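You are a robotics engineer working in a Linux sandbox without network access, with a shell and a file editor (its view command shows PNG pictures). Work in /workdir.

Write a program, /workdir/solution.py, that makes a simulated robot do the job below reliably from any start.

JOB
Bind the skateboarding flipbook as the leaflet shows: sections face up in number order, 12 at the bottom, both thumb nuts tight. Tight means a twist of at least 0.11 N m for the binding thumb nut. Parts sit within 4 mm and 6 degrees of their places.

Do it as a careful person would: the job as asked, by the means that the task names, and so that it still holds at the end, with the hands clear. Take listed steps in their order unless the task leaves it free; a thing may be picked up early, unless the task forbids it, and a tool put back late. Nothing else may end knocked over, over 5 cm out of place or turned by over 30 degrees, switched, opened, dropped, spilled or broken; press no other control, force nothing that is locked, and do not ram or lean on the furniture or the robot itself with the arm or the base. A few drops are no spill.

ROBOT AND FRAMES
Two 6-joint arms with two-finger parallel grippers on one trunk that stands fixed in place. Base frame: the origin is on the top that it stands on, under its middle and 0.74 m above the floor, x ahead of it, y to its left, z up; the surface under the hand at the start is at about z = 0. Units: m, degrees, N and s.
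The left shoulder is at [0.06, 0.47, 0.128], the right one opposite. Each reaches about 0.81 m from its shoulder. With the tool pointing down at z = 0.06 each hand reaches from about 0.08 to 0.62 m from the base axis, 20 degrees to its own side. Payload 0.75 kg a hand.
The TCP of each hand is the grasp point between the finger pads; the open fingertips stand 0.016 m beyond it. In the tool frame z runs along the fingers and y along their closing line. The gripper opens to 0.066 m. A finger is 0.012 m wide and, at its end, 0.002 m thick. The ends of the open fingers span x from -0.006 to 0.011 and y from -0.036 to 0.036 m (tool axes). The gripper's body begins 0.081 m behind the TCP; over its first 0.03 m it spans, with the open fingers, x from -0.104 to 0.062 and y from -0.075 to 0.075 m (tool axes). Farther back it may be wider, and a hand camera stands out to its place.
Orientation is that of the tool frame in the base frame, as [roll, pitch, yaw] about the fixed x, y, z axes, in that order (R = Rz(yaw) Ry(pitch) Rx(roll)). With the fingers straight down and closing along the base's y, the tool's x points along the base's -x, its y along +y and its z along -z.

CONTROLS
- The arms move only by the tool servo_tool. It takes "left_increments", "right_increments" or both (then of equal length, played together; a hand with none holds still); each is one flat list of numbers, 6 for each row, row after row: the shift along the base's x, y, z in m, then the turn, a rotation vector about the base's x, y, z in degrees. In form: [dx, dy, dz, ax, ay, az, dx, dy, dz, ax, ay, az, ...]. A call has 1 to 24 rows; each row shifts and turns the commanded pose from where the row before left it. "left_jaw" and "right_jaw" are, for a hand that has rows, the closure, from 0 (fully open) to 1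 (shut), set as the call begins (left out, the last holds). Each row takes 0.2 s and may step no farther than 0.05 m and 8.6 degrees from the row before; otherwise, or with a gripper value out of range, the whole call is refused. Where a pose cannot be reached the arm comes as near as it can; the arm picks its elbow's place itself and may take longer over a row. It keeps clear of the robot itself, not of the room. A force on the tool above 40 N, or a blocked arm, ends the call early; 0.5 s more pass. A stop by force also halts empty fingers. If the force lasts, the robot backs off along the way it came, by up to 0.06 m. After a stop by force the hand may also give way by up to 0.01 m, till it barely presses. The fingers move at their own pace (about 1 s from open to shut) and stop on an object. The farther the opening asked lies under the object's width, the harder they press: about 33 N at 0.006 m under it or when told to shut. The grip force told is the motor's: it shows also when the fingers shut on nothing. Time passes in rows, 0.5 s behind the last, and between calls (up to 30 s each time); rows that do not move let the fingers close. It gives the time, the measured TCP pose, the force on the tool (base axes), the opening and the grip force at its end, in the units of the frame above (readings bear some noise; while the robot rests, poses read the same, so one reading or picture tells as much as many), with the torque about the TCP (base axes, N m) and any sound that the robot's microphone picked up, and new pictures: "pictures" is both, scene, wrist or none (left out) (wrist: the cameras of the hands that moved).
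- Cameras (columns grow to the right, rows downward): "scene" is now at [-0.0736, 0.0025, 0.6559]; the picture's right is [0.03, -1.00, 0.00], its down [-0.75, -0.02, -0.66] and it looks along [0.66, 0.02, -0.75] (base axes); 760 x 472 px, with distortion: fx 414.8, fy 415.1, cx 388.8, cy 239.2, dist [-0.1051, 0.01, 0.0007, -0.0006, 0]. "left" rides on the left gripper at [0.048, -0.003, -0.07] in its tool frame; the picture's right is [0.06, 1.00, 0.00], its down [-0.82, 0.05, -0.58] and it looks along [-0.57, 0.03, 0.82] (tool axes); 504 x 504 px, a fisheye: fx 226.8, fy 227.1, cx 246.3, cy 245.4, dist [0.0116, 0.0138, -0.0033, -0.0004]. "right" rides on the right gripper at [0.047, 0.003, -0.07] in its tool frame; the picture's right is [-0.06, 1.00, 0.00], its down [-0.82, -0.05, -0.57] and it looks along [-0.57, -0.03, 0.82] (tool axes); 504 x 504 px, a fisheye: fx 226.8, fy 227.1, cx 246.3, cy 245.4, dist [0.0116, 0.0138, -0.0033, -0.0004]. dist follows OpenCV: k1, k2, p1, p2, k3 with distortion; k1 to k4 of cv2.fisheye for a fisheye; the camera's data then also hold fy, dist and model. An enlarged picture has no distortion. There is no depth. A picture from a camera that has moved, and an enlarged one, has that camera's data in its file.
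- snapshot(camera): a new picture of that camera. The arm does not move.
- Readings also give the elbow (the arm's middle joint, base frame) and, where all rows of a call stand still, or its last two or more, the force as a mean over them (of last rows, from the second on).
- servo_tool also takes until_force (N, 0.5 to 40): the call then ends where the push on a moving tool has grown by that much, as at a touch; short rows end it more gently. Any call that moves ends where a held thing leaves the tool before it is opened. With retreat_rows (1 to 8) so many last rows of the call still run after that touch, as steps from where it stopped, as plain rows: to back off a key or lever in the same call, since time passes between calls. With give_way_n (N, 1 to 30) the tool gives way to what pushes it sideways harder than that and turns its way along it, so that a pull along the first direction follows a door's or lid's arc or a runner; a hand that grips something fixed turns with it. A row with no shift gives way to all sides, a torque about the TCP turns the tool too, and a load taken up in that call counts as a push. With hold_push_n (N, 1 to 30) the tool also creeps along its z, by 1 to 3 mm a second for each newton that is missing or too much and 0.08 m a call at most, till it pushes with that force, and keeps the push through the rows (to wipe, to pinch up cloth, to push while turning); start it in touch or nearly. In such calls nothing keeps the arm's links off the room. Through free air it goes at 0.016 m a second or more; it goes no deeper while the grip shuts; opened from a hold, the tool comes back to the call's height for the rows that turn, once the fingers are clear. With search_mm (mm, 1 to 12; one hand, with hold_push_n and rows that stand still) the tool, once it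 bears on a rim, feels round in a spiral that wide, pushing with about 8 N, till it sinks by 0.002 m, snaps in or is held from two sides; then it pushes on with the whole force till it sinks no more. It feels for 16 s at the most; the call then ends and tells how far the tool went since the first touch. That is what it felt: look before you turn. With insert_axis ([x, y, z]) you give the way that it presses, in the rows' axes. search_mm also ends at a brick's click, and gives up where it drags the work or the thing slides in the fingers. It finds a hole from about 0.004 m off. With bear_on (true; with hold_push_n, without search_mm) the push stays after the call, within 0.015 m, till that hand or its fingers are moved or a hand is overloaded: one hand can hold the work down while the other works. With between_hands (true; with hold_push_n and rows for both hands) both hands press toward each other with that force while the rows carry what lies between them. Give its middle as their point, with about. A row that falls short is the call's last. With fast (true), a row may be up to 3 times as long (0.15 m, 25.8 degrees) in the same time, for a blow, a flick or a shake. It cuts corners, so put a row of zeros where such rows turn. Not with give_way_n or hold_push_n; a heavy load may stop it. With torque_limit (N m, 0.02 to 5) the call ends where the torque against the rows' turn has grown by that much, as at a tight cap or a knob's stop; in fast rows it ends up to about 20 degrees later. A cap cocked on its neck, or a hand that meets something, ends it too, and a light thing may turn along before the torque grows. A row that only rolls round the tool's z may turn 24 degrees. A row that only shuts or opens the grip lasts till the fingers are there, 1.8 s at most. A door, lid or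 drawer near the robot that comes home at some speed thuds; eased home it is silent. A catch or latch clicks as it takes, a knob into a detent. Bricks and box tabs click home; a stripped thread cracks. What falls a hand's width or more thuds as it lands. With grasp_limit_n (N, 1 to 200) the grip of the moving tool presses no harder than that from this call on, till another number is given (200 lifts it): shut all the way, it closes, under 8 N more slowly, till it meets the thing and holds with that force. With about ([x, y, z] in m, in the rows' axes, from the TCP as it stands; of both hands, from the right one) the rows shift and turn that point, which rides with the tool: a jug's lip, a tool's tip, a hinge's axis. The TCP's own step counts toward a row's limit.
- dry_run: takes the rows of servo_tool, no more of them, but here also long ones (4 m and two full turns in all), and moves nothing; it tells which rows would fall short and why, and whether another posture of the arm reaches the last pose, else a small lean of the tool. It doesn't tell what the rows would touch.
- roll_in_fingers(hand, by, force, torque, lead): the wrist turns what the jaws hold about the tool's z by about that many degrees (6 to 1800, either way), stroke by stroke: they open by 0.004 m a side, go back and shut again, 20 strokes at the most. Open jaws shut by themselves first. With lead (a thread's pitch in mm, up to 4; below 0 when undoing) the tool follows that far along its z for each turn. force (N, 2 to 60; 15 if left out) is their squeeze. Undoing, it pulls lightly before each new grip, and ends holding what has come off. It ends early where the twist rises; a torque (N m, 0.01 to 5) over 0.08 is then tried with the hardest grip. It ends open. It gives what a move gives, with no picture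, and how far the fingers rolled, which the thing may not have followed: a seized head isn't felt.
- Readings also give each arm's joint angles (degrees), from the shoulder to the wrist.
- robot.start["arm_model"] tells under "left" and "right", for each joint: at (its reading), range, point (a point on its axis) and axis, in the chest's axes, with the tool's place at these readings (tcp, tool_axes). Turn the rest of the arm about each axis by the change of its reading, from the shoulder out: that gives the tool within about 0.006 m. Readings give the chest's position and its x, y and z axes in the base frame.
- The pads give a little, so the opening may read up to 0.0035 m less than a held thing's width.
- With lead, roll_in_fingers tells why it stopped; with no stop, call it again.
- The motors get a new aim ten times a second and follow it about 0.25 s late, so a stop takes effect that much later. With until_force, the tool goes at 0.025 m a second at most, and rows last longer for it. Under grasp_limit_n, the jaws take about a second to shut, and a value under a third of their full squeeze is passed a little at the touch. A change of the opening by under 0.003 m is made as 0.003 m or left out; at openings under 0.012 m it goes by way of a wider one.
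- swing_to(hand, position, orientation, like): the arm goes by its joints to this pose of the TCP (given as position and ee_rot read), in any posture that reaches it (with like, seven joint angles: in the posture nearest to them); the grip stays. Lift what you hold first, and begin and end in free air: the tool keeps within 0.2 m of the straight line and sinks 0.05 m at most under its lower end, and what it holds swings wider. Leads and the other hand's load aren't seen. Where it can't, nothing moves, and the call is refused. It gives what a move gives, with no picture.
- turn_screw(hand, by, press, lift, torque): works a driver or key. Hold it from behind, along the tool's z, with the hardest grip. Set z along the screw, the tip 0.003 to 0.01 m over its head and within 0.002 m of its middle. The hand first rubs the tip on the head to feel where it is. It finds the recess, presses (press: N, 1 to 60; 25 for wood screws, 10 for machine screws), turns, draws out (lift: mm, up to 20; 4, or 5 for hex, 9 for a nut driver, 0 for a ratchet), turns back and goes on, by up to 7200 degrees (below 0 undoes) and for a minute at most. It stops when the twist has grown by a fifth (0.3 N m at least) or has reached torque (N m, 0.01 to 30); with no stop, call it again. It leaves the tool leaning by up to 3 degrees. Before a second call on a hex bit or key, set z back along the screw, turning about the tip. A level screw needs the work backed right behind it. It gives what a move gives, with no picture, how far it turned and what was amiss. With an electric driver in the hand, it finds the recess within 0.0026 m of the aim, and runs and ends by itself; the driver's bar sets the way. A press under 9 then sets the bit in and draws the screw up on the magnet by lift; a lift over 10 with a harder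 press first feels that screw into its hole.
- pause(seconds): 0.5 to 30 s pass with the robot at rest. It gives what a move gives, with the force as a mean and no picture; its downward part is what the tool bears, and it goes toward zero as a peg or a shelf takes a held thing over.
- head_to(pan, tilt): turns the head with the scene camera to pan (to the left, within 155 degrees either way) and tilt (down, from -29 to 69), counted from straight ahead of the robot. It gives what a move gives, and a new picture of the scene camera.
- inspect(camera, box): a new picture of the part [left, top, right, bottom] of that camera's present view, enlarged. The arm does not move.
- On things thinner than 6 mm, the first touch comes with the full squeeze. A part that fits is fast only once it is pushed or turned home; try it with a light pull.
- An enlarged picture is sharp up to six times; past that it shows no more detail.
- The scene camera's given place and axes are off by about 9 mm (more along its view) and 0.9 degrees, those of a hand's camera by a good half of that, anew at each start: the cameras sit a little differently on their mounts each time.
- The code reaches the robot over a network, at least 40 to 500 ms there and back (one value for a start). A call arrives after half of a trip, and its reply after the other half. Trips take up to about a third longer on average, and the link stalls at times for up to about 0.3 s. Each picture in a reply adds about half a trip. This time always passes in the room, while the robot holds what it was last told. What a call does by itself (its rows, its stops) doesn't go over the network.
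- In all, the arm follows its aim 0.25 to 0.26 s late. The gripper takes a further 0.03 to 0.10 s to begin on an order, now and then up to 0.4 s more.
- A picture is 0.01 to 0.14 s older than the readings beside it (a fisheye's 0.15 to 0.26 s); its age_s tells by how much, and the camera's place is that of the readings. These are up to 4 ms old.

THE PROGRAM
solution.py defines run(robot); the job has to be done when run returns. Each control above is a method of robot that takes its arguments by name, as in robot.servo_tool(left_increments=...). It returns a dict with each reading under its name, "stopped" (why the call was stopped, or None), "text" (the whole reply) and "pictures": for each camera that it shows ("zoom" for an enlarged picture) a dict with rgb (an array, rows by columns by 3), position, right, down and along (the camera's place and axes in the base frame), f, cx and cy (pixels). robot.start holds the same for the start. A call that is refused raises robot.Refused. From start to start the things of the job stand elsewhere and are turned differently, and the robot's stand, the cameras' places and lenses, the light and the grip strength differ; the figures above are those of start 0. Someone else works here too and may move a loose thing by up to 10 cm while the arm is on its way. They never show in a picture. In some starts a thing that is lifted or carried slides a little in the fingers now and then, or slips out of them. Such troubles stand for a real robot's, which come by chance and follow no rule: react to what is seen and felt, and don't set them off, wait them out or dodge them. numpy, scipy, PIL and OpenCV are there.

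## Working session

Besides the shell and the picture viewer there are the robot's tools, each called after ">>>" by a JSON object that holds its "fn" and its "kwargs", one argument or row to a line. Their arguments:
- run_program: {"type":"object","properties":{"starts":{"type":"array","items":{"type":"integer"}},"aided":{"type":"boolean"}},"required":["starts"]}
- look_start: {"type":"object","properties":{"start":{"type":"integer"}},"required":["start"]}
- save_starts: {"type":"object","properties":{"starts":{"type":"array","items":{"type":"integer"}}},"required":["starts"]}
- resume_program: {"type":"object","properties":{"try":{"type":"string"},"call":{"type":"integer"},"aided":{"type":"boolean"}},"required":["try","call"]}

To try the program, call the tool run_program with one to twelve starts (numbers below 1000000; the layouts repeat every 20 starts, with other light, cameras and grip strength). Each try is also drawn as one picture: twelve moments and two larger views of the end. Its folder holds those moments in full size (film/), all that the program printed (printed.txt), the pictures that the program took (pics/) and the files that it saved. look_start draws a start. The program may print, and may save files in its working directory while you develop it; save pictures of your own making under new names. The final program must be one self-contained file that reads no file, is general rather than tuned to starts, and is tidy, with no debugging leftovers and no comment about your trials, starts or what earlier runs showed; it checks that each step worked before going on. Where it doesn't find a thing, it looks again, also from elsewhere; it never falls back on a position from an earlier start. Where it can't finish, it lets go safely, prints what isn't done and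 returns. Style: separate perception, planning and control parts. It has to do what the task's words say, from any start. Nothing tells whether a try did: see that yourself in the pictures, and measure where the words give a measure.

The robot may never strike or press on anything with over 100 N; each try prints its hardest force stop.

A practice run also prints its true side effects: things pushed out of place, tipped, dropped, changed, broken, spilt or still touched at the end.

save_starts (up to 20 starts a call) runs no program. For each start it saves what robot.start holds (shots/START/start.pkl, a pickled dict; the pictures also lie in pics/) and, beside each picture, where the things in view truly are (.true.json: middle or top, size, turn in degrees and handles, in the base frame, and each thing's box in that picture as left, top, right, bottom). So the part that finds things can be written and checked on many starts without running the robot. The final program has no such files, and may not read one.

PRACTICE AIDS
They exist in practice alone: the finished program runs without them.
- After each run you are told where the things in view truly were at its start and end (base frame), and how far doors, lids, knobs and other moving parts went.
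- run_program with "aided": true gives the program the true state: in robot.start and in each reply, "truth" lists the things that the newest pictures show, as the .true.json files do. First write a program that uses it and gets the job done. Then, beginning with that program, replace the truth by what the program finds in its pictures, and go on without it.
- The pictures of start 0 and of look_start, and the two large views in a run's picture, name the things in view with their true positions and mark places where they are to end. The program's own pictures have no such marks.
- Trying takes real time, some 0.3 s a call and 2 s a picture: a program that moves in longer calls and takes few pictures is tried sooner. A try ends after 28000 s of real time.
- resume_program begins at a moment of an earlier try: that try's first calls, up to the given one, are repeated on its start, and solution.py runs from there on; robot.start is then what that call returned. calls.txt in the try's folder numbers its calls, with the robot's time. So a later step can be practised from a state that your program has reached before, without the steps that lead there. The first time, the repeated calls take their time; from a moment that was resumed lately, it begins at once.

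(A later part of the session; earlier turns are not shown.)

>>> {"fn": "run_program", "kwargs": {
  "starts": [40500,41723,52306,63849,74112,85555,96018,107241,218564,329987,440310,551633],
  "aided": false
}}

```text
start 40500: the program ran to its end; ended at 2091 s after 1545 calls; force stops 2, the hardest at 46 N; side effects: none; picture: runs/045_start40500/film.png
truly, at the start (base frame, m): card section one middle [0.385, -0.22, 0.018], turned -90.0 degrees; card section two middle [0.275, 0.12, 0.018], turned -90.0 degrees; card section three middle [0.495, -0.355, 0.018], turned -90.0 degrees; card section four middle [0.385, 0.255, 0.018], turned -90.0 degrees; card section five middle [0.495, 0.255, 0.018], turned -90.0 degrees; card section six middle [0.275, -0.355, 0.018], turned -90.0 degrees; card section seven middle [0.275, 0.255, 0.018], turned -90.0 degrees; card section eight middle [0.495, -0.22, 0.018], turned -90.0 degrees; card section nine middle [0.385, 0.12, 0.018], turned -90.0 degrees; card section ten middle [0.495, 0.12, 0.018], turned -90.0 degrees; card section eleven middle [0.275, -0.22, 0.018], turned -90.0 degrees; card section twelve middle [0.385, -0.355, 0.018], turned -90.0 degrees; front cover middle [0.495, -0.05, 0.018], turned -90.0 degrees; spine bar middle [0.41, 0.005, 0.019], turned -90.0 degrees; binding thumb nut middle [0.419, -0.07, 0.016], turned -164.0 degrees; binding thumb nut middle [0.344, -0.142, 0.016], turned -50.0 degrees
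truly, at the end (base frame, m): card section one middle [0.329, -0.184, 0.042], turned -88.0 degrees; card section two middle [0.329, -0.184, 0.04], turned -89.0 degrees; card section three middle [0.329, -0.184, 0.037], turned -89.0 degrees; card section four middle [0.329, -0.184, 0.035], turned -89.0 degrees; card section five middle [0.329, -0.184, 0.032], turned -89.0 degrees; card section six middle [0.329, -0.184, 0.03], turned -89.0 degrees; card section seven middle [0.329, -0.184, 0.027], turned -89.0 degrees; card section eight middle [0.329, -0.184, 0.025], turned -89.0 degrees; card section nine middle [0.329, -0.184, 0.022], turned -89.0 degrees; card section ten middle [0.329, -0.183, 0.019], turned -89.0 degrees; card section eleven middle [0.329, -0.183, 0.017], turned -89.0 degrees; card section twelve middle [0.329, -0.183, 0.014], turned -89.0 degrees; front cover middle [0.33, -0.184, 0.045], turned -88.0 degrees; spine bar middle [0.329, -0.142, 0.048], turned -89.0 degrees; binding thumb nut middle [0.31, -0.142, 0.056], turned -108.0 degrees; binding thumb nut middle [0.347, -0.141, 0.061], turned -68.0 degrees
Stopped: no nut could be set on a post. Not done: thumb nut.

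start 41723: the program ran to its end; ended at 2170 s after 1517 calls; force stops 0; side effects: none; picture: runs/045_start41723/film.png
truly, at the start (base frame, m): card section one middle [0.385, -0.22, 0.018], turned -90.0 degrees; card section two middle [0.275, 0.12, 0.018], turned -90.0 degrees; card section three middle [0.495, -0.355, 0.018], turned -90.0 degrees; card section four middle [0.385, 0.255, 0.018], turned -90.0 degrees; card section five middle [0.495, 0.255, 0.018], turned -90.0 degrees; card section six middle [0.275, -0.355, 0.018], turned -90.0 degrees; card section seven middle [0.275, 0.255, 0.018], turned -90.0 degrees; card section eight middle [0.495, -0.22, 0.018], turned -90.0 degrees; card section nine middle [0.385, 0.12, 0.018], turned -90.0 degrees; card section ten middle [0.495, 0.12, 0.018], turned -90.0 degrees; card section eleven middle [0.275, -0.22, 0.018], turned -90.0 degrees; card section twelve middle [0.385, -0.355, 0.018], turned -90.0 degrees; front cover middle [0.495, -0.05, 0.018], turned -90.0 degrees; spine bar middle [0.41, 0.005, 0.019], turned -90.0 degrees; binding thumb nut middle [0.41, -0.055, 0.016], turned -90.0 degrees; binding thumb nut middle [0.366, -0.075, 0.016], turned -30.0 degrees
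truly, at the end (base frame, m): card section two middle [0.309, -0.051, 0.052], turned -89.0 degrees; card section three middle [0.308, -0.051, 0.049], turned -90.0 degrees; card section seven middle [0.31, -0.051, 0.039], turned -89.0 degrees; card section eight middle [0.309, -0.051, 0.036], turned -90.0 degrees; card section nine middle [0.31, -0.051, 0.034], turned -89.0 degrees; card section ten middle [0.311, -0.051, 0.031], turned -89.0 degrees; card section eleven middle [0.309, -0.051, 0.029], turned -90.0 degrees; card section twelve middle [0.309, -0.051, 0.026], turned -90.0 degrees; front cover middle [0.308, -0.052, 0.057], turned -91.0 degrees; spine bar middle [0.309, -0.01, 0.06], turned -89.0 degrees; binding thumb nut middle [0.291, -0.009, 0.068], turned -81.0 degrees; binding thumb nut middle [0.328, -0.009, 0.068], turned 0.0 degrees; yellow t-shirt middle [0.419, -0.583, 0.034], its own corners (two of the hem, then the upper outer ends) [[0.488, -0.583, 0.002], [0.431, -0.583, 0.001], [0.391, -0.489, 0.001], [0.478, -0.665, 0.005]], the middle of its top edge [0.328, -0.578, 0.002], 21% lying open; back cover middle [0.309, -0.051, 0.044], turned -90.0 degrees; flipbook project board middle [0.385, -0.051, 0.015], turned -90.0 degrees

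start 52306: the program ran to its end; ended at 2337 s after 1762 calls; force stops 0; side effects: none; picture: runs/045_start52306/film.png
truly, at the start (base frame, m): card section one middle [0.385, -0.22, 0.018], turned -90.0 degrees; card section two middle [0.275, 0.12, 0.018], turned -90.0 degrees; card section three middle [0.495, -0.355, 0.018], turned -90.0 degrees; card section four middle [0.385, 0.255, 0.018], turned -90.0 degrees; card section five middle [0.495, 0.255, 0.018], turned -90.0 degrees; card section six middle [0.275, -0.355, 0.018], turned -90.0 degrees; card section seven middle [0.275, 0.255, 0.018], turned -90.0 degrees; card section eight middle [0.495, -0.22, 0.018], turned -90.0 degrees; card section nine middle [0.385, 0.12, 0.018], turned -90.0 degrees; card section ten middle [0.495, 0.12, 0.018], turned -90.0 degrees; card section eleven middle [0.275, -0.22, 0.018], turned -90.0 degrees; card section twelve middle [0.385, -0.355, 0.018], turned -90.0 degrees; front cover middle [0.495, -0.05, 0.018], turned -90.0 degrees; spine bar middle [0.41, 0.005, 0.019], turned -90.0 degrees; binding thumb nut middle [0.375, -0.028, 0.016], turned 16.0 degrees; binding thumb nut middle [0.333, -0.172, 0.016], turned -165.0 degrees
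truly, at the end (base frame, m): card section one middle [0.309, -0.052, 0.054], turned -90.0 degrees; card section two middle [0.308, -0.052, 0.052], turned -90.0 degrees; card section four middle [0.309, -0.052, 0.047], turned -89.0 degrees; card section five middle [0.309, -0.052, 0.044], turned -89.0 degrees; card section six middle [0.309, -0.051, 0.042], turned -90.0 degrees; card section eight middle [0.309, -0.052, 0.036], turned -90.0 degrees; card section nine middle [0.309, -0.052, 0.034], turned -89.0 degrees; card section ten middle [0.31, -0.051, 0.031], turned -89.0 degrees; card section eleven middle [0.309, -0.052, 0.029], turned -90.0 degrees; card section twelve middle [0.309, -0.052, 0.026], turned -91.0 degrees; front cover middle [0.309, -0.052, 0.057], turned -90.0 degrees; spine bar middle [0.308, -0.01, 0.06], turned -90.0 degrees; binding thumb nut middle [0.29, -0.01, 0.068], turned 41.0 degrees; binding thumb nut middle [0.327, -0.01, 0.068], turned -131.0 degrees; yellow t-shirt middle [0.419, -0.583, 0.034], its own corners (two of the hem, then the upper outer ends) [[0.488, -0.583, 0.002], [0.431, -0.583, 0.001], [0.391, -0.489, 0.001], [0.478, -0.665, 0.005]], the middle of its top edge [0.328, -0.578, 0.002], 21% lying open; back cover middle [0.309, -0.052, 0.044], turned -90.0 degrees

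start 63849: the program ran to its end; ended at 1861 s after 1417 calls; force stops 0; side effects: none; picture: runs/045_start63849/film.png
truly, at the start (base frame, m): card section one middle [0.385, -0.22, 0.018], turned -90.0 degrees; card section two middle [0.275, 0.12, 0.018], turned -90.0 degrees; card section three middle [0.495, -0.355, 0.018], turned -90.0 degrees; card section four middle [0.385, 0.255, 0.018], turned -90.0 degrees; card section five middle [0.495, 0.255, 0.018], turned -90.0 degrees; card section six middle [0.275, -0.355, 0.018], turned -90.0 degrees; card section seven middle [0.275, 0.255, 0.018], turned -90.0 degrees; card section eight middle [0.495, -0.22, 0.018], turned -90.0 degrees; card section nine middle [0.385, 0.12, 0.018], turned -90.0 degrees; card section ten middle [0.495, 0.12, 0.018], turned -90.0 degrees; card section eleven middle [0.275, -0.22, 0.018], turned -90.0 degrees; card section twelve middle [0.385, -0.355, 0.018], turned -90.0 degrees; front cover middle [0.495, -0.05, 0.018], turned -90.0 degrees; spine bar middle [0.41, 0.005, 0.019], turned -90.0 degrees; binding thumb nut middle [0.386, -0.033, 0.016], turned -79.0 degrees; binding thumb nut middle [0.439, -0.156, 0.016], turned -127.0 degrees
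truly, at the end (base frame, m): card section one middle [0.308, -0.051, 0.054], turned -90.0 degrees; card section two middle [0.309, -0.051, 0.052], turned -90.0 degrees; card section three middle [0.308, -0.051, 0.049], turned -90.0 degrees; card section four middle [0.308, -0.051, 0.047], turned -90.0 degrees; card section five middle [0.308, -0.051, 0.044], turned -91.0 degrees; card section six middle [0.309, -0.051, 0.042], turned -90.0 degrees; card section seven middle [0.309, -0.051, 0.039], turned -89.0 degrees; card section eight middle [0.308, -0.051, 0.036], turned -91.0 degrees; card section nine middle [0.309, -0.051, 0.034], turned -90.0 degrees; card section ten middle [0.309, -0.051, 0.031], turned -90.0 degrees; card section eleven middle [0.31, -0.051, 0.029], turned -89.0 degrees; card section twelve middle [0.309, -0.051, 0.026], turned -91.0 degrees; front cover middle [0.308, -0.051, 0.057], turned -91.0 degrees; spine bar middle [0.308, -0.01, 0.06], turned -90.0 degrees; binding thumb nut middle [0.327, -0.009, 0.068], turned -63.0 degrees; binding thumb nut middle [0.29, -0.009, 0.068], turned -125.0 degrees

start 74112: the program ran to its end; ended at 1847 s after 1451 calls; force stops 0; side effects: none; picture: runs/045_start74112/film.png
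truly, at the start (base frame, m): card section one middle [0.335, -0.22, 0.018], turned -90.0 degrees; card section two middle [0.225, 0.12, 0.018], turned -90.0 degrees; card section three middle [0.445, -0.355, 0.018], turned -90.0 degrees; card section four middle [0.335, 0.255, 0.018], turned -90.0 degrees; card section five middle [0.445, 0.255, 0.018], turned -90.0 degrees; card section six middle [0.225, -0.355, 0.018], turned -90.0 degrees; card section seven middle [0.225, 0.255, 0.018], turned -90.0 degrees; card section eight middle [0.445, -0.22, 0.018], turned -90.0 degrees; card section nine middle [0.335, 0.12, 0.018], turned -90.0 degrees; card section ten middle [0.445, 0.12, 0.018], turned -90.0 degrees; card section eleven middle [0.225, -0.22, 0.018], turned -90.0 degrees; card section twelve middle [0.335, -0.355, 0.018], turned -90.0 degrees; front cover middle [0.445, -0.05, 0.018], turned -90.0 degrees; spine bar middle [0.36, 0.005, 0.019], turned -90.0 degrees; binding thumb nut middle [0.317, -0.079, 0.016], turned 170.0 degrees; binding thumb nut middle [0.287, -0.13, 0.016], turned 113.0 degrees
truly, at the end (base frame, m): card section one middle [0.26, -0.05, 0.054], turned -90.0 degrees; card section two middle [0.259, -0.05, 0.052], turned -90.0 degrees; card section three middle [0.259, -0.049, 0.049], turned -90.0 degrees; card section four middle [0.259, -0.049, 0.047], turned -90.0 degrees; card section five middle [0.259, -0.049, 0.044], turned -90.0 degrees; card section six middle [0.26, -0.049, 0.042], turned -90.0 degrees; card section seven middle [0.259, -0.049, 0.039], turned -90.0 degrees; card section eight middle [0.26, -0.049, 0.036], turned -89.0 degrees; card section nine middle [0.259, -0.049, 0.034], turned -90.0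 degrees; card section ten middle [0.259, -0.049, 0.031], turned -90.0 degrees; card section eleven middle [0.259, -0.049, 0.029], turned -90.0 degrees; card section twelve middle [0.259, -0.05, 0.026], turned -90.0 degrees; front cover middle [0.259, -0.05, 0.057], turned -90.0 degrees; spine bar middle [0.259, -0.008, 0.06], turned -90.0 degrees; binding thumb nut middle [0.241, -0.007, 0.068], turned -178.0 degrees; binding thumb nut middle [0.278, -0.007, 0.068], turned 136.0 degrees

start 85555: the program ran to its end; ended at 1874 s after 1379 calls; force stops 0; side effects: none; picture: runs/045_start85555/film.png
truly, at the start (base frame, m): card section one middle [0.335, -0.27, 0.018], turned -90.0 degrees; card section two middle [0.225, 0.07, 0.018], turned -90.0 degrees; card section three middle [0.445, -0.405, 0.018], turned -90.0 degrees; card section four middle [0.335, 0.205, 0.018], turned -90.0 degrees; card section five middle [0.445, 0.205, 0.018], turned -90.0 degrees; card section six middle [0.225, -0.405, 0.018], turned -90.0 degrees; card section seven middle [0.225, 0.205, 0.018], turned -90.0 degrees; card section eight middle [0.445, -0.27, 0.018], turned -90.0 degrees; card section nine middle [0.335, 0.07, 0.018], turned -90.0 degrees; card section ten middle [0.445, 0.07, 0.018], turned -90.0 degrees; card section eleven middle [0.225, -0.27, 0.018], turned -90.0 degrees; card section twelve middle [0.335, -0.405, 0.018], turned -90.0 degrees; front cover middle [0.445, -0.1, 0.018], turned -90.0 degrees; spine bar middle [0.36, -0.045, 0.019], turned -90.0 degrees; binding thumb nut middle [0.36, -0.105, 0.016], turned -90.0 degrees; binding thumb nut middle [0.348, -0.142, 0.016], turned 47.0 degrees
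truly, at the end (base frame, m): card section one middle [0.259, -0.1, 0.054], turned -91.0 degrees; card section two middle [0.259, -0.1, 0.052], turned -91.0 degrees; card section three middle [0.259, -0.1, 0.049], turned -91.0 degrees; card section four middle [0.259, -0.1, 0.047], turned -91.0 degrees; card section five middle [0.259, -0.1, 0.044], turned -91.0 degrees; card section six middle [0.259, -0.1, 0.042], turned -91.0 degrees; card section seven middle [0.259, -0.1, 0.039], turned -91.0 degrees; card section eight middle [0.259, -0.1, 0.036], turned -91.0 degrees; card section nine middle [0.259, -0.099, 0.034], turned -91.0 degrees; card section ten middle [0.259, -0.099, 0.031], turned -91.0 degrees; card section eleven middle [0.259, -0.1, 0.029], turned -91.0 degrees; card section twelve middle [0.259, -0.099, 0.026], turned -91.0 degrees; front cover middle [0.259, -0.1, 0.057], turned -90.0 degrees; spine bar middle [0.259, -0.058, 0.06], turned -90.0 degrees; binding thumb nut middle [0.241, -0.058, 0.068], turned -87.0 degrees; binding thumb nut middle [0.278, -0.058, 0.068], turned 60.0 degrees

start 96018: the program ran to its end; ended at 2134 s after 1505 calls; force stops 0; side effects: none; picture: runs/045_start96018/film.png
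truly, at the start (base frame, m): card section one middle [0.385, -0.27, 0.018], turned -90.0 degrees; card section two middle [0.275, 0.07, 0.018], turned -90.0 degrees; card section three middle [0.495, -0.405, 0.018], turned -90.0 degrees; card section four middle [0.385, 0.205, 0.018], turned -90.0 degrees; card section five middle [0.495, 0.205, 0.018], turned -90.0 degrees; card section six middle [0.275, -0.405, 0.018], turned -90.0 degrees; card section seven middle [0.275, 0.205, 0.018], turned -90.0 degrees; card section eight middle [0.495, -0.27, 0.018], turned -90.0 degrees; card section nine middle [0.385, 0.07, 0.018], turned -90.0 degrees; card section ten middle [0.495, 0.07, 0.018], turned -90.0 degrees; card section eleven middle [0.275, -0.27, 0.018], turned -90.0 degrees; card section twelve middle [0.385, -0.405, 0.018], turned -90.0 degrees; front cover middle [0.495, -0.1, 0.018], turned -90.0 degrees; spine bar middle [0.41, -0.045, 0.019], turned -90.0 degrees; binding thumb nut middle [0.415, -0.129, 0.016], turned -134.0 degrees; binding thumb nut middle [0.365, -0.18, 0.016], turned -34.0 degrees
truly, at the end (base frame, m): card section one middle [0.309, -0.1, 0.054], turned -90.0 degrees; card section two middle [0.309, -0.1, 0.052], turned -90.0 degrees; card section three middle [0.309, -0.1, 0.049], turned -91.0 degrees; card section four middle [0.309, -0.1, 0.047], turned -91.0 degrees; card section five middle [0.309, -0.1, 0.044], turned -91.0 degrees; card section six middle [0.309, -0.1, 0.042], turned -91.0 degrees; card section seven middle [0.309, -0.1, 0.039], turned -91.0 degrees; card section eight middle [0.309, -0.1, 0.036], turned -91.0 degrees; card section nine middle [0.309, -0.1, 0.034], turned -91.0 degrees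; card section ten middle [0.309, -0.1, 0.031], turned -91.0 degrees; card section eleven middle [0.309, -0.1, 0.029], turned -90.0 degrees; card section twelve middle [0.309, -0.101, 0.026], turned -90.0 degrees; front cover middle [0.309, -0.101, 0.057], turned -90.0 degrees; spine bar middle [0.309, -0.059, 0.06], turned -90.0 degrees; binding thumb nut middle [0.291, -0.058, 0.068], turned -104.0 degrees; binding thumb nut middle [0.328, -0.058, 0.068], turned -29.0 degrees

start 107241: the program ran to its end; ended at 1931 s after 1465 calls; force stops 0; side effects: none; picture: runs/045_start107241/film.png
truly, at the start (base frame, m): card section one middle [0.385, -0.22, 0.018], turned -90.0 degrees; card section two middle [0.275, 0.12, 0.018], turned -90.0 degrees; card section three middle [0.495, -0.355, 0.018], turned -90.0 degrees; card section four middle [0.385, 0.255, 0.018], turned -90.0 degrees; card section five middle [0.495, 0.255, 0.018], turned -90.0 degrees; card section six middle [0.275, -0.355, 0.018], turned -90.0 degrees; card section seven middle [0.275, 0.255, 0.018], turned -90.0 degrees; card section eight middle [0.495, -0.22, 0.018], turned -90.0 degrees; card section nine middle [0.385, 0.12, 0.018], turned -90.0 degrees; card section ten middle [0.495, 0.12, 0.018], turned -90.0 degrees; card section eleven middle [0.275, -0.22, 0.018], turned -90.0 degrees; card section twelve middle [0.385, -0.355, 0.018], turned -90.0 degrees; front cover middle [0.495, -0.05, 0.018], turned -90.0 degrees; spine bar middle [0.41, 0.005, 0.019], turned -90.0 degrees; binding thumb nut middle [0.387, -0.041, 0.016], turned 140.0 degrees; binding thumb nut middle [0.37, -0.137, 0.016], turned 107.0 degrees
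truly, at the end (base frame, m): card section one middle [0.31, -0.05, 0.054], turned -91.0 degrees; card section two middle [0.31, -0.049, 0.052], turned -91.0 degrees; card section three middle [0.31, -0.049, 0.049], turned -91.0 degrees; card section four middle [0.31, -0.049, 0.047], turned -91.0 degrees; card section five middle [0.309, -0.049, 0.044], turned -91.0 degrees; card section six middle [0.309, -0.049, 0.042], turned -92.0 degrees; card section eight middle [0.31, -0.049, 0.036], turned -92.0 degrees; card section nine middle [0.31, -0.049, 0.034], turned -90.0 degrees; card section ten middle [0.31, -0.049, 0.031], turned -90.0 degrees; card section eleven middle [0.31, -0.049, 0.029], turned -91.0 degrees; card section twelve middle [0.31, -0.049, 0.026], turned -91.0 degrees; front cover middle [0.31, -0.05, 0.057], turned -91.0 degrees; spine bar middle [0.31, -0.008, 0.06], turned -90.0 degrees; binding thumb nut middle [0.292, -0.007, 0.068], turned 148.0 degrees; binding thumb nut middle [0.329, -0.008, 0.068], turned 137.0 degrees; yellow t-shirt middle [0.419, -0.583, 0.034], its own corners (two of the hem, then the upper outer ends) [[0.488, -0.583, 0.002], [0.431, -0.583, 0.001], [0.39, -0.489, 0.001], [0.478, -0.665, 0.005]], the middle of its top edge [0.328, -0.578, 0.002], 21% lying open

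start 218564: the program ran to its end; ended at 2003 s after 1495 calls; force stops 0; side effects: none; picture: runs/045_start218564/film.png
truly, at the start (base frame, m): card section one middle [0.385, -0.22, 0.018], turned -90.0 degrees; card section two middle [0.275, 0.12, 0.018], turned -90.0 degrees; card section three middle [0.495, -0.355, 0.018], turned -90.0 degrees; card section four middle [0.385, 0.255, 0.018], turned -90.0 degrees; card section five middle [0.495, 0.255, 0.018], turned -90.0 degrees; card section six middle [0.275, -0.355, 0.018], turned -90.0 degrees; card section seven middle [0.275, 0.255, 0.018], turned -90.0 degrees; card section eight middle [0.495, -0.22, 0.018], turned -90.0 degrees; card section nine middle [0.385, 0.12, 0.018], turned -90.0 degrees; card section ten middle [0.495, 0.12, 0.018], turned -90.0 degrees; card section eleven middle [0.275, -0.22, 0.018], turned -90.0 degrees; card section twelve middle [0.385, -0.355, 0.018], turned -90.0 degrees; front cover middle [0.495, -0.05, 0.018], turned -90.0 degrees; spine bar middle [0.41, 0.005, 0.019], turned -90.0 degrees; binding thumb nut middle [0.419, -0.074, 0.016], turned -46.0 degrees; binding thumb nut middle [0.359, -0.136, 0.016], turned 12.0 degrees
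truly, at the end (base frame, m): card section one middle [0.309, -0.051, 0.054], turned -90.0 degrees; card section three middle [0.309, -0.051, 0.049], turned -90.0 degrees; card section four middle [0.31, -0.051, 0.047], turned -90.0 degrees; card section five middle [0.309, -0.051, 0.044], turned -90.0 degrees; card section six middle [0.309, -0.051, 0.042], turned -90.0 degrees; card section seven middle [0.309, -0.051, 0.039], turned -90.0 degrees; card section eight middle [0.308, -0.051, 0.036], turned -91.0 degrees; card section nine middle [0.309, -0.051, 0.034], turned -89.0 degrees; card section ten middle [0.309, -0.051, 0.031], turned -89.0 degrees; card section eleven middle [0.31, -0.051, 0.029], turned -89.0 degrees; card section twelve middle [0.309, -0.051, 0.026], turned -90.0 degrees; front cover middle [0.309, -0.051, 0.057], turned -90.0 degrees; spine bar middle [0.309, -0.009, 0.06], turned -90.0 degrees; binding thumb nut middle [0.291, -0.009, 0.068], turned -29.0 degrees; binding thumb nut middle [0.328, -0.009, 0.068], turned 21.0 degrees; yellow t-shirt middle [0.419, -0.583, 0.034], its own corners (two of the hem, then the upper outer ends) [[0.488, -0.583, 0.002], [0.431, -0.583, 0.001], [0.39, -0.489, 0.001], [0.478, -0.665, 0.005]], the middle of its top edge [0.328, -0.578, 0.002], 21% lying open

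start 329987: the program ran to its end; ended at 2030 s after 1447 calls; force stops 0; side effects: none; picture: runs/045_start329987/film.png
truly, at the start (base frame, m): card section one middle [0.285, -0.17, 0.018], turned -90.0 degrees; card section two middle [0.175, 0.17, 0.018], turned -90.0 degrees; card section three middle [0.395, -0.305, 0.018], turned -90.0 degrees; card section four middle [0.285, 0.305, 0.018], turned -90.0 degrees; card section five middle [0.395, 0.305, 0.018], turned -90.0 degrees; card section six middle [0.175, -0.305, 0.018], turned -90.0 degrees; card section seven middle [0.175, 0.305, 0.018], turned -90.0 degrees; card section eight middle [0.395, -0.17, 0.018], turned -90.0 degrees; card section nine middle [0.285, 0.17, 0.018], turned -90.0 degrees; card section ten middle [0.395, 0.17, 0.018], turned -90.0 degrees; card section eleven middle [0.175, -0.17, 0.018], turned -90.0 degrees; card section twelve middle [0.285, -0.305, 0.018], turned -90.0 degrees; front cover middle [0.395, 0.0, 0.018], turned -90.0 degrees; spine bar middle [0.31, 0.055, 0.019], turned -90.0 degrees; binding thumb nut middle [0.294, 0.019, 0.016], turned 139.0 degrees; binding thumb nut middle [0.332, -0.047, 0.016], turned 137.0 degrees
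truly, at the end (base frame, m): card section one middle [0.209, 0.001, 0.054], turned -90.0 degrees; card section two middle [0.209, 0.001, 0.052], turned -90.0 degrees; card section three middle [0.209, 0.001, 0.049], turned -90.0 degrees; card section four middle [0.209, 0.001, 0.047], turned -90.0 degrees; card section five middle [0.209, 0.001, 0.044], turned -90.0 degrees; card section six middle [0.209, 0.001, 0.042], turned -90.0 degrees; card section seven middle [0.208, 0.001, 0.039], turned -91.0 degrees; card section eight middle [0.209, 0.001, 0.036], turned -91.0 degrees; card section nine middle [0.208, 0.001, 0.034], turned -91.0 degrees; card section ten middle [0.209, 0.001, 0.031], turned -91.0 degrees; card section eleven middle [0.209, 0.001, 0.029], turned -90.0 degrees; card section twelve middle [0.209, 0.001, 0.026], turned -90.0 degrees; front cover middle [0.208, 0.001, 0.057], turned -90.0 degrees; spine bar middle [0.209, 0.043, 0.059], turned -90.0 degrees; binding thumb nut middle [0.228, 0.043, 0.068], turned 172.0 degrees; binding thumb nut middle [0.191, 0.043, 0.068], turned 137.0 degrees

start 440310: the program ran to its end; ended at 1951 s after 1495 calls; force stops 0; side effects: none; picture: runs/045_start440310/film.png
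truly, at the start (base frame, m): card section one middle [0.385, -0.22, 0.018], turned -90.0 degrees; card section two middle [0.275, 0.12, 0.018], turned -90.0 degrees; card section three middle [0.495, -0.355, 0.018], turned -90.0 degrees; card section four middle [0.385, 0.255, 0.018], turned -90.0 degrees; card section five middle [0.495, 0.255, 0.018], turned -90.0 degrees; card section six middle [0.275, -0.355, 0.018], turned -90.0 degrees; card section seven middle [0.275, 0.255, 0.018], turned -90.0 degrees; card section eight middle [0.495, -0.22, 0.018], turned -90.0 degrees; card section nine middle [0.385, 0.12, 0.018], turned -90.0 degrees; card section ten middle [0.495, 0.12, 0.018], turned -90.0 degrees; card section eleven middle [0.275, -0.22, 0.018], turned -90.0 degrees; card section twelve middle [0.385, -0.355, 0.018], turned -90.0 degrees; front cover middle [0.495, -0.05, 0.018], turned -90.0 degrees; spine bar middle [0.41, 0.005, 0.019], turned -90.0 degrees; binding thumb nut middle [0.379, -0.062, 0.016], turned 142.0 degrees; binding thumb nut middle [0.438, -0.201, 0.016], turned 171.0 degrees
truly, at the end (base frame, m): card section one middle [0.308, -0.05, 0.054], turned -91.0 degrees; card section three middle [0.309, -0.05, 0.049], turned -91.0 degrees; card section four middle [0.309, -0.05, 0.047], turned -91.0 degrees; card section six middle [0.308, -0.05, 0.042], turned -91.0 degrees; card section eight middle [0.309, -0.05, 0.036], turned -91.0 degrees; card section ten middle [0.309, -0.05, 0.031], turned -90.0 degrees; card section twelve middle [0.309, -0.05, 0.026], turned -91.0 degrees; front cover middle [0.308, -0.05, 0.057], turned -91.0 degrees; spine bar middle [0.309, -0.008, 0.06], turned -89.0 degrees; binding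 thumb nut middle [0.328, -0.008, 0.068], turned 144.0 degrees; binding thumb nut middle [0.291, -0.008, 0.068], turned -144.0 degrees; yellow t-shirt middle [0.419, -0.583, 0.034], its own corners (two of the hem, then the upper outer ends) [[0.488, -0.583, 0.002], [0.431, -0.583, 0.001], [0.39, -0.489, 0.001], [0.478, -0.665, 0.005]], the middle of its top edge [0.328, -0.578, 0.002], 21% lying open; back cover middle [0.309, -0.05, 0.044], turned -90.0 degrees; flipbook project board middle [0.385, -0.05, 0.015], turned -90.0 degrees

start 551633: the program ran to its end; ended at 2435 s after 1558 calls; force stops 0; side effects: none; picture: runs/045_start551633/film.png
truly, at the start (base frame, m): card section one middle [0.385, -0.22, 0.018], turned -90.0 degrees; card section two middle [0.275, 0.12, 0.018], turned -90.0 degrees; card section three middle [0.495, -0.355, 0.018], turned -90.0 degrees; card section four middle [0.385, 0.255, 0.018], turned -90.0 degrees; card section five middle [0.495, 0.255, 0.018], turned -90.0 degrees; card section six middle [0.275, -0.355, 0.018], turned -90.0 degrees; card section seven middle [0.275, 0.255, 0.018], turned -90.0 degrees; card section eight middle [0.495, -0.22, 0.018], turned -90.0 degrees; card section nine middle [0.385, 0.12, 0.018], turned -90.0 degrees; card section ten middle [0.495, 0.12, 0.018], turned -90.0 degrees; card section eleven middle [0.275, -0.22, 0.018], turned -90.0 degrees; card section twelve middle [0.385, -0.355, 0.018], turned -90.0 degrees; front cover middle [0.495, -0.05, 0.018], turned -90.0 degrees; spine bar middle [0.41, 0.005, 0.019], turned -90.0 degrees; binding thumb nut middle [0.395, -0.053, 0.016], turned -66.0 degrees; binding thumb nut middle [0.355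, -0.143, 0.016], turned -13.0 degrees
truly, at the end (base frame, m): card section one middle [0.308, -0.051, 0.054], turned -91.0 degrees; card section two middle [0.308, -0.051, 0.052], turned -90.0 degrees; card section three middle [0.308, -0.051, 0.049], turned -91.0 degrees; card section four middle [0.308, -0.051, 0.047], turned -90.0 degrees; card section six middle [0.308, -0.051, 0.042], turned -90.0 degrees; card section seven middle [0.308, -0.051, 0.039], turned -90.0 degrees; card section eight middle [0.308, -0.051, 0.036], turned -91.0 degrees; card section twelve middle [0.309, -0.051, 0.026], turned -90.0 degrees; front cover middle [0.308, -0.052, 0.057], turned -90.0 degrees; spine bar middle [0.308, -0.01, 0.059], turned -90.0 degrees; binding thumb nut middle [0.29, -0.009, 0.068], turned -79.0 degrees; binding thumb nut middle [0.327, -0.009, 0.068], turned -9.0 degrees; yellow t-shirt middle [0.419, -0.583, 0.034], its own corners (two of the hem, then the upper outer ends) [[0.488, -0.583, 0.002], [0.431, -0.583, 0.001], [0.39, -0.489, 0.001], [0.478, -0.665, 0.005]], the middle of its top edge [0.328, -0.578, 0.002], 21% lying open; back cover middle [0.309, -0.051, 0.044], turned -90.0 degrees; flipbook project board middle [0.384, -0.051, 0.015], turned -90.0 degrees
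```

```bash
cd /workdir && cmp solution.py final.py && ls runs/045_start40500 && ls runs/045_start40500/pics | wc -l && grep -n -i "stop" runs/045_start40500/calls.txt | cut -c1-220 | head; sed -n '1,3p' runs/045_start40500/calls.txt | cut -c1-220
```

```text
calls.txt
film
film.png
pics
printed.txt
solution.py
462
1 0.8 s swing_to
2 4.5 s servo_tool
3 5.3 s swing_to
```

View /workdir/runs/045_start40500/film.png

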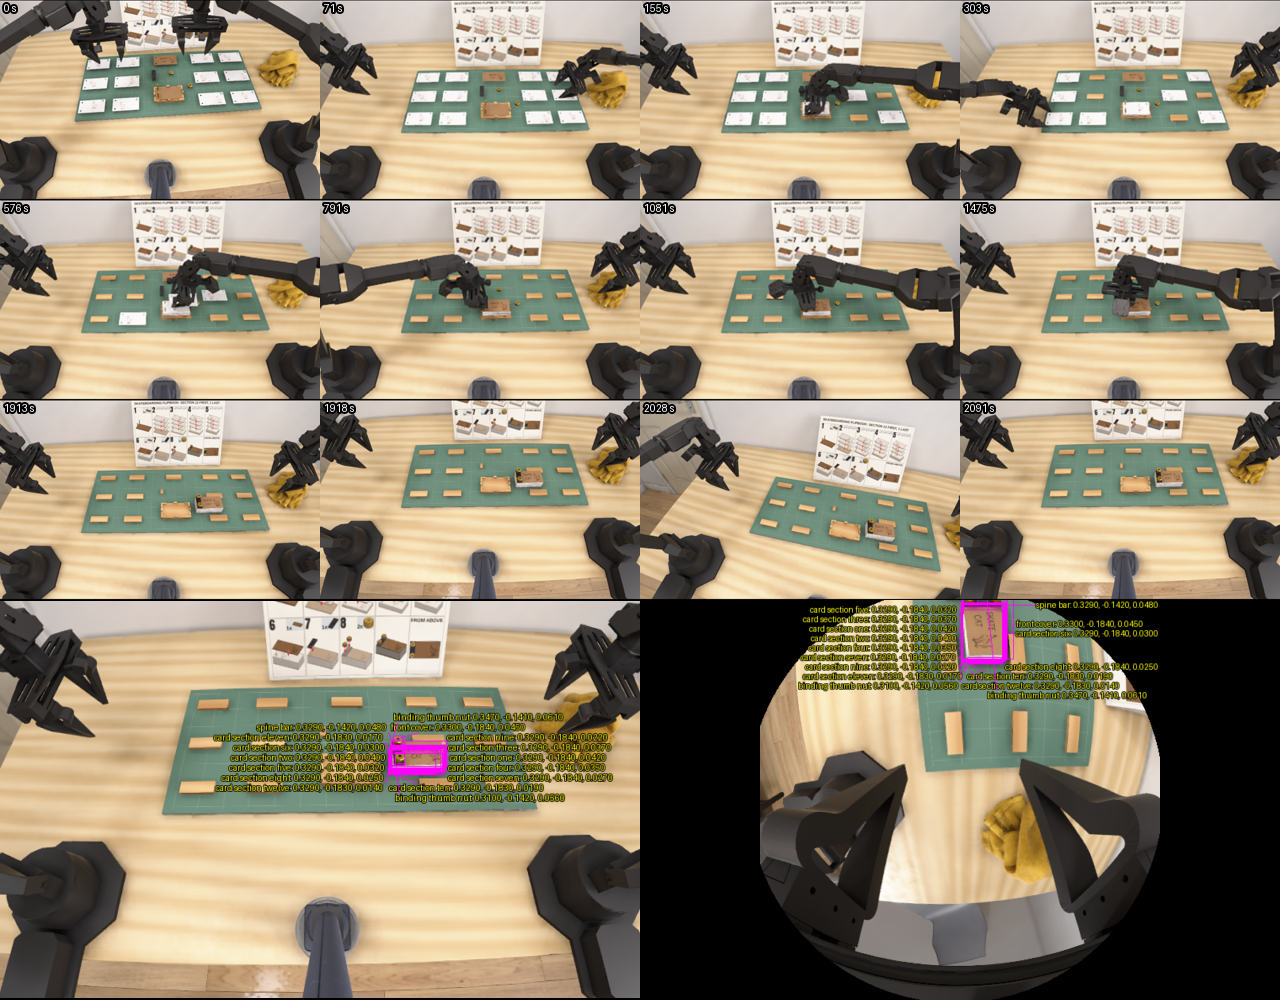

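```bash
cd /workdir && ls runs/045_start40500 && wc -l runs/045_start40500/calls.txt && head -5 runs/045_start40500/calls.txt | cut -c1-250 && cat runs/045_start40500/printed.txt | head -20 && cmp solution.py old/final_045.py && echo same
```

```text
calls.txt
film
film.png
pics
printed.txt
solution.py
1545 runs/045_start40500/calls.txt
1 0.8 s swing_to
2 4.5 s servo_tool
3 5.3 s swing_to
4 8.9 s servo_tool
5 10.1 s head_to
Stopped: no nut could be set on a post. Not done: thumb nut.
same
```

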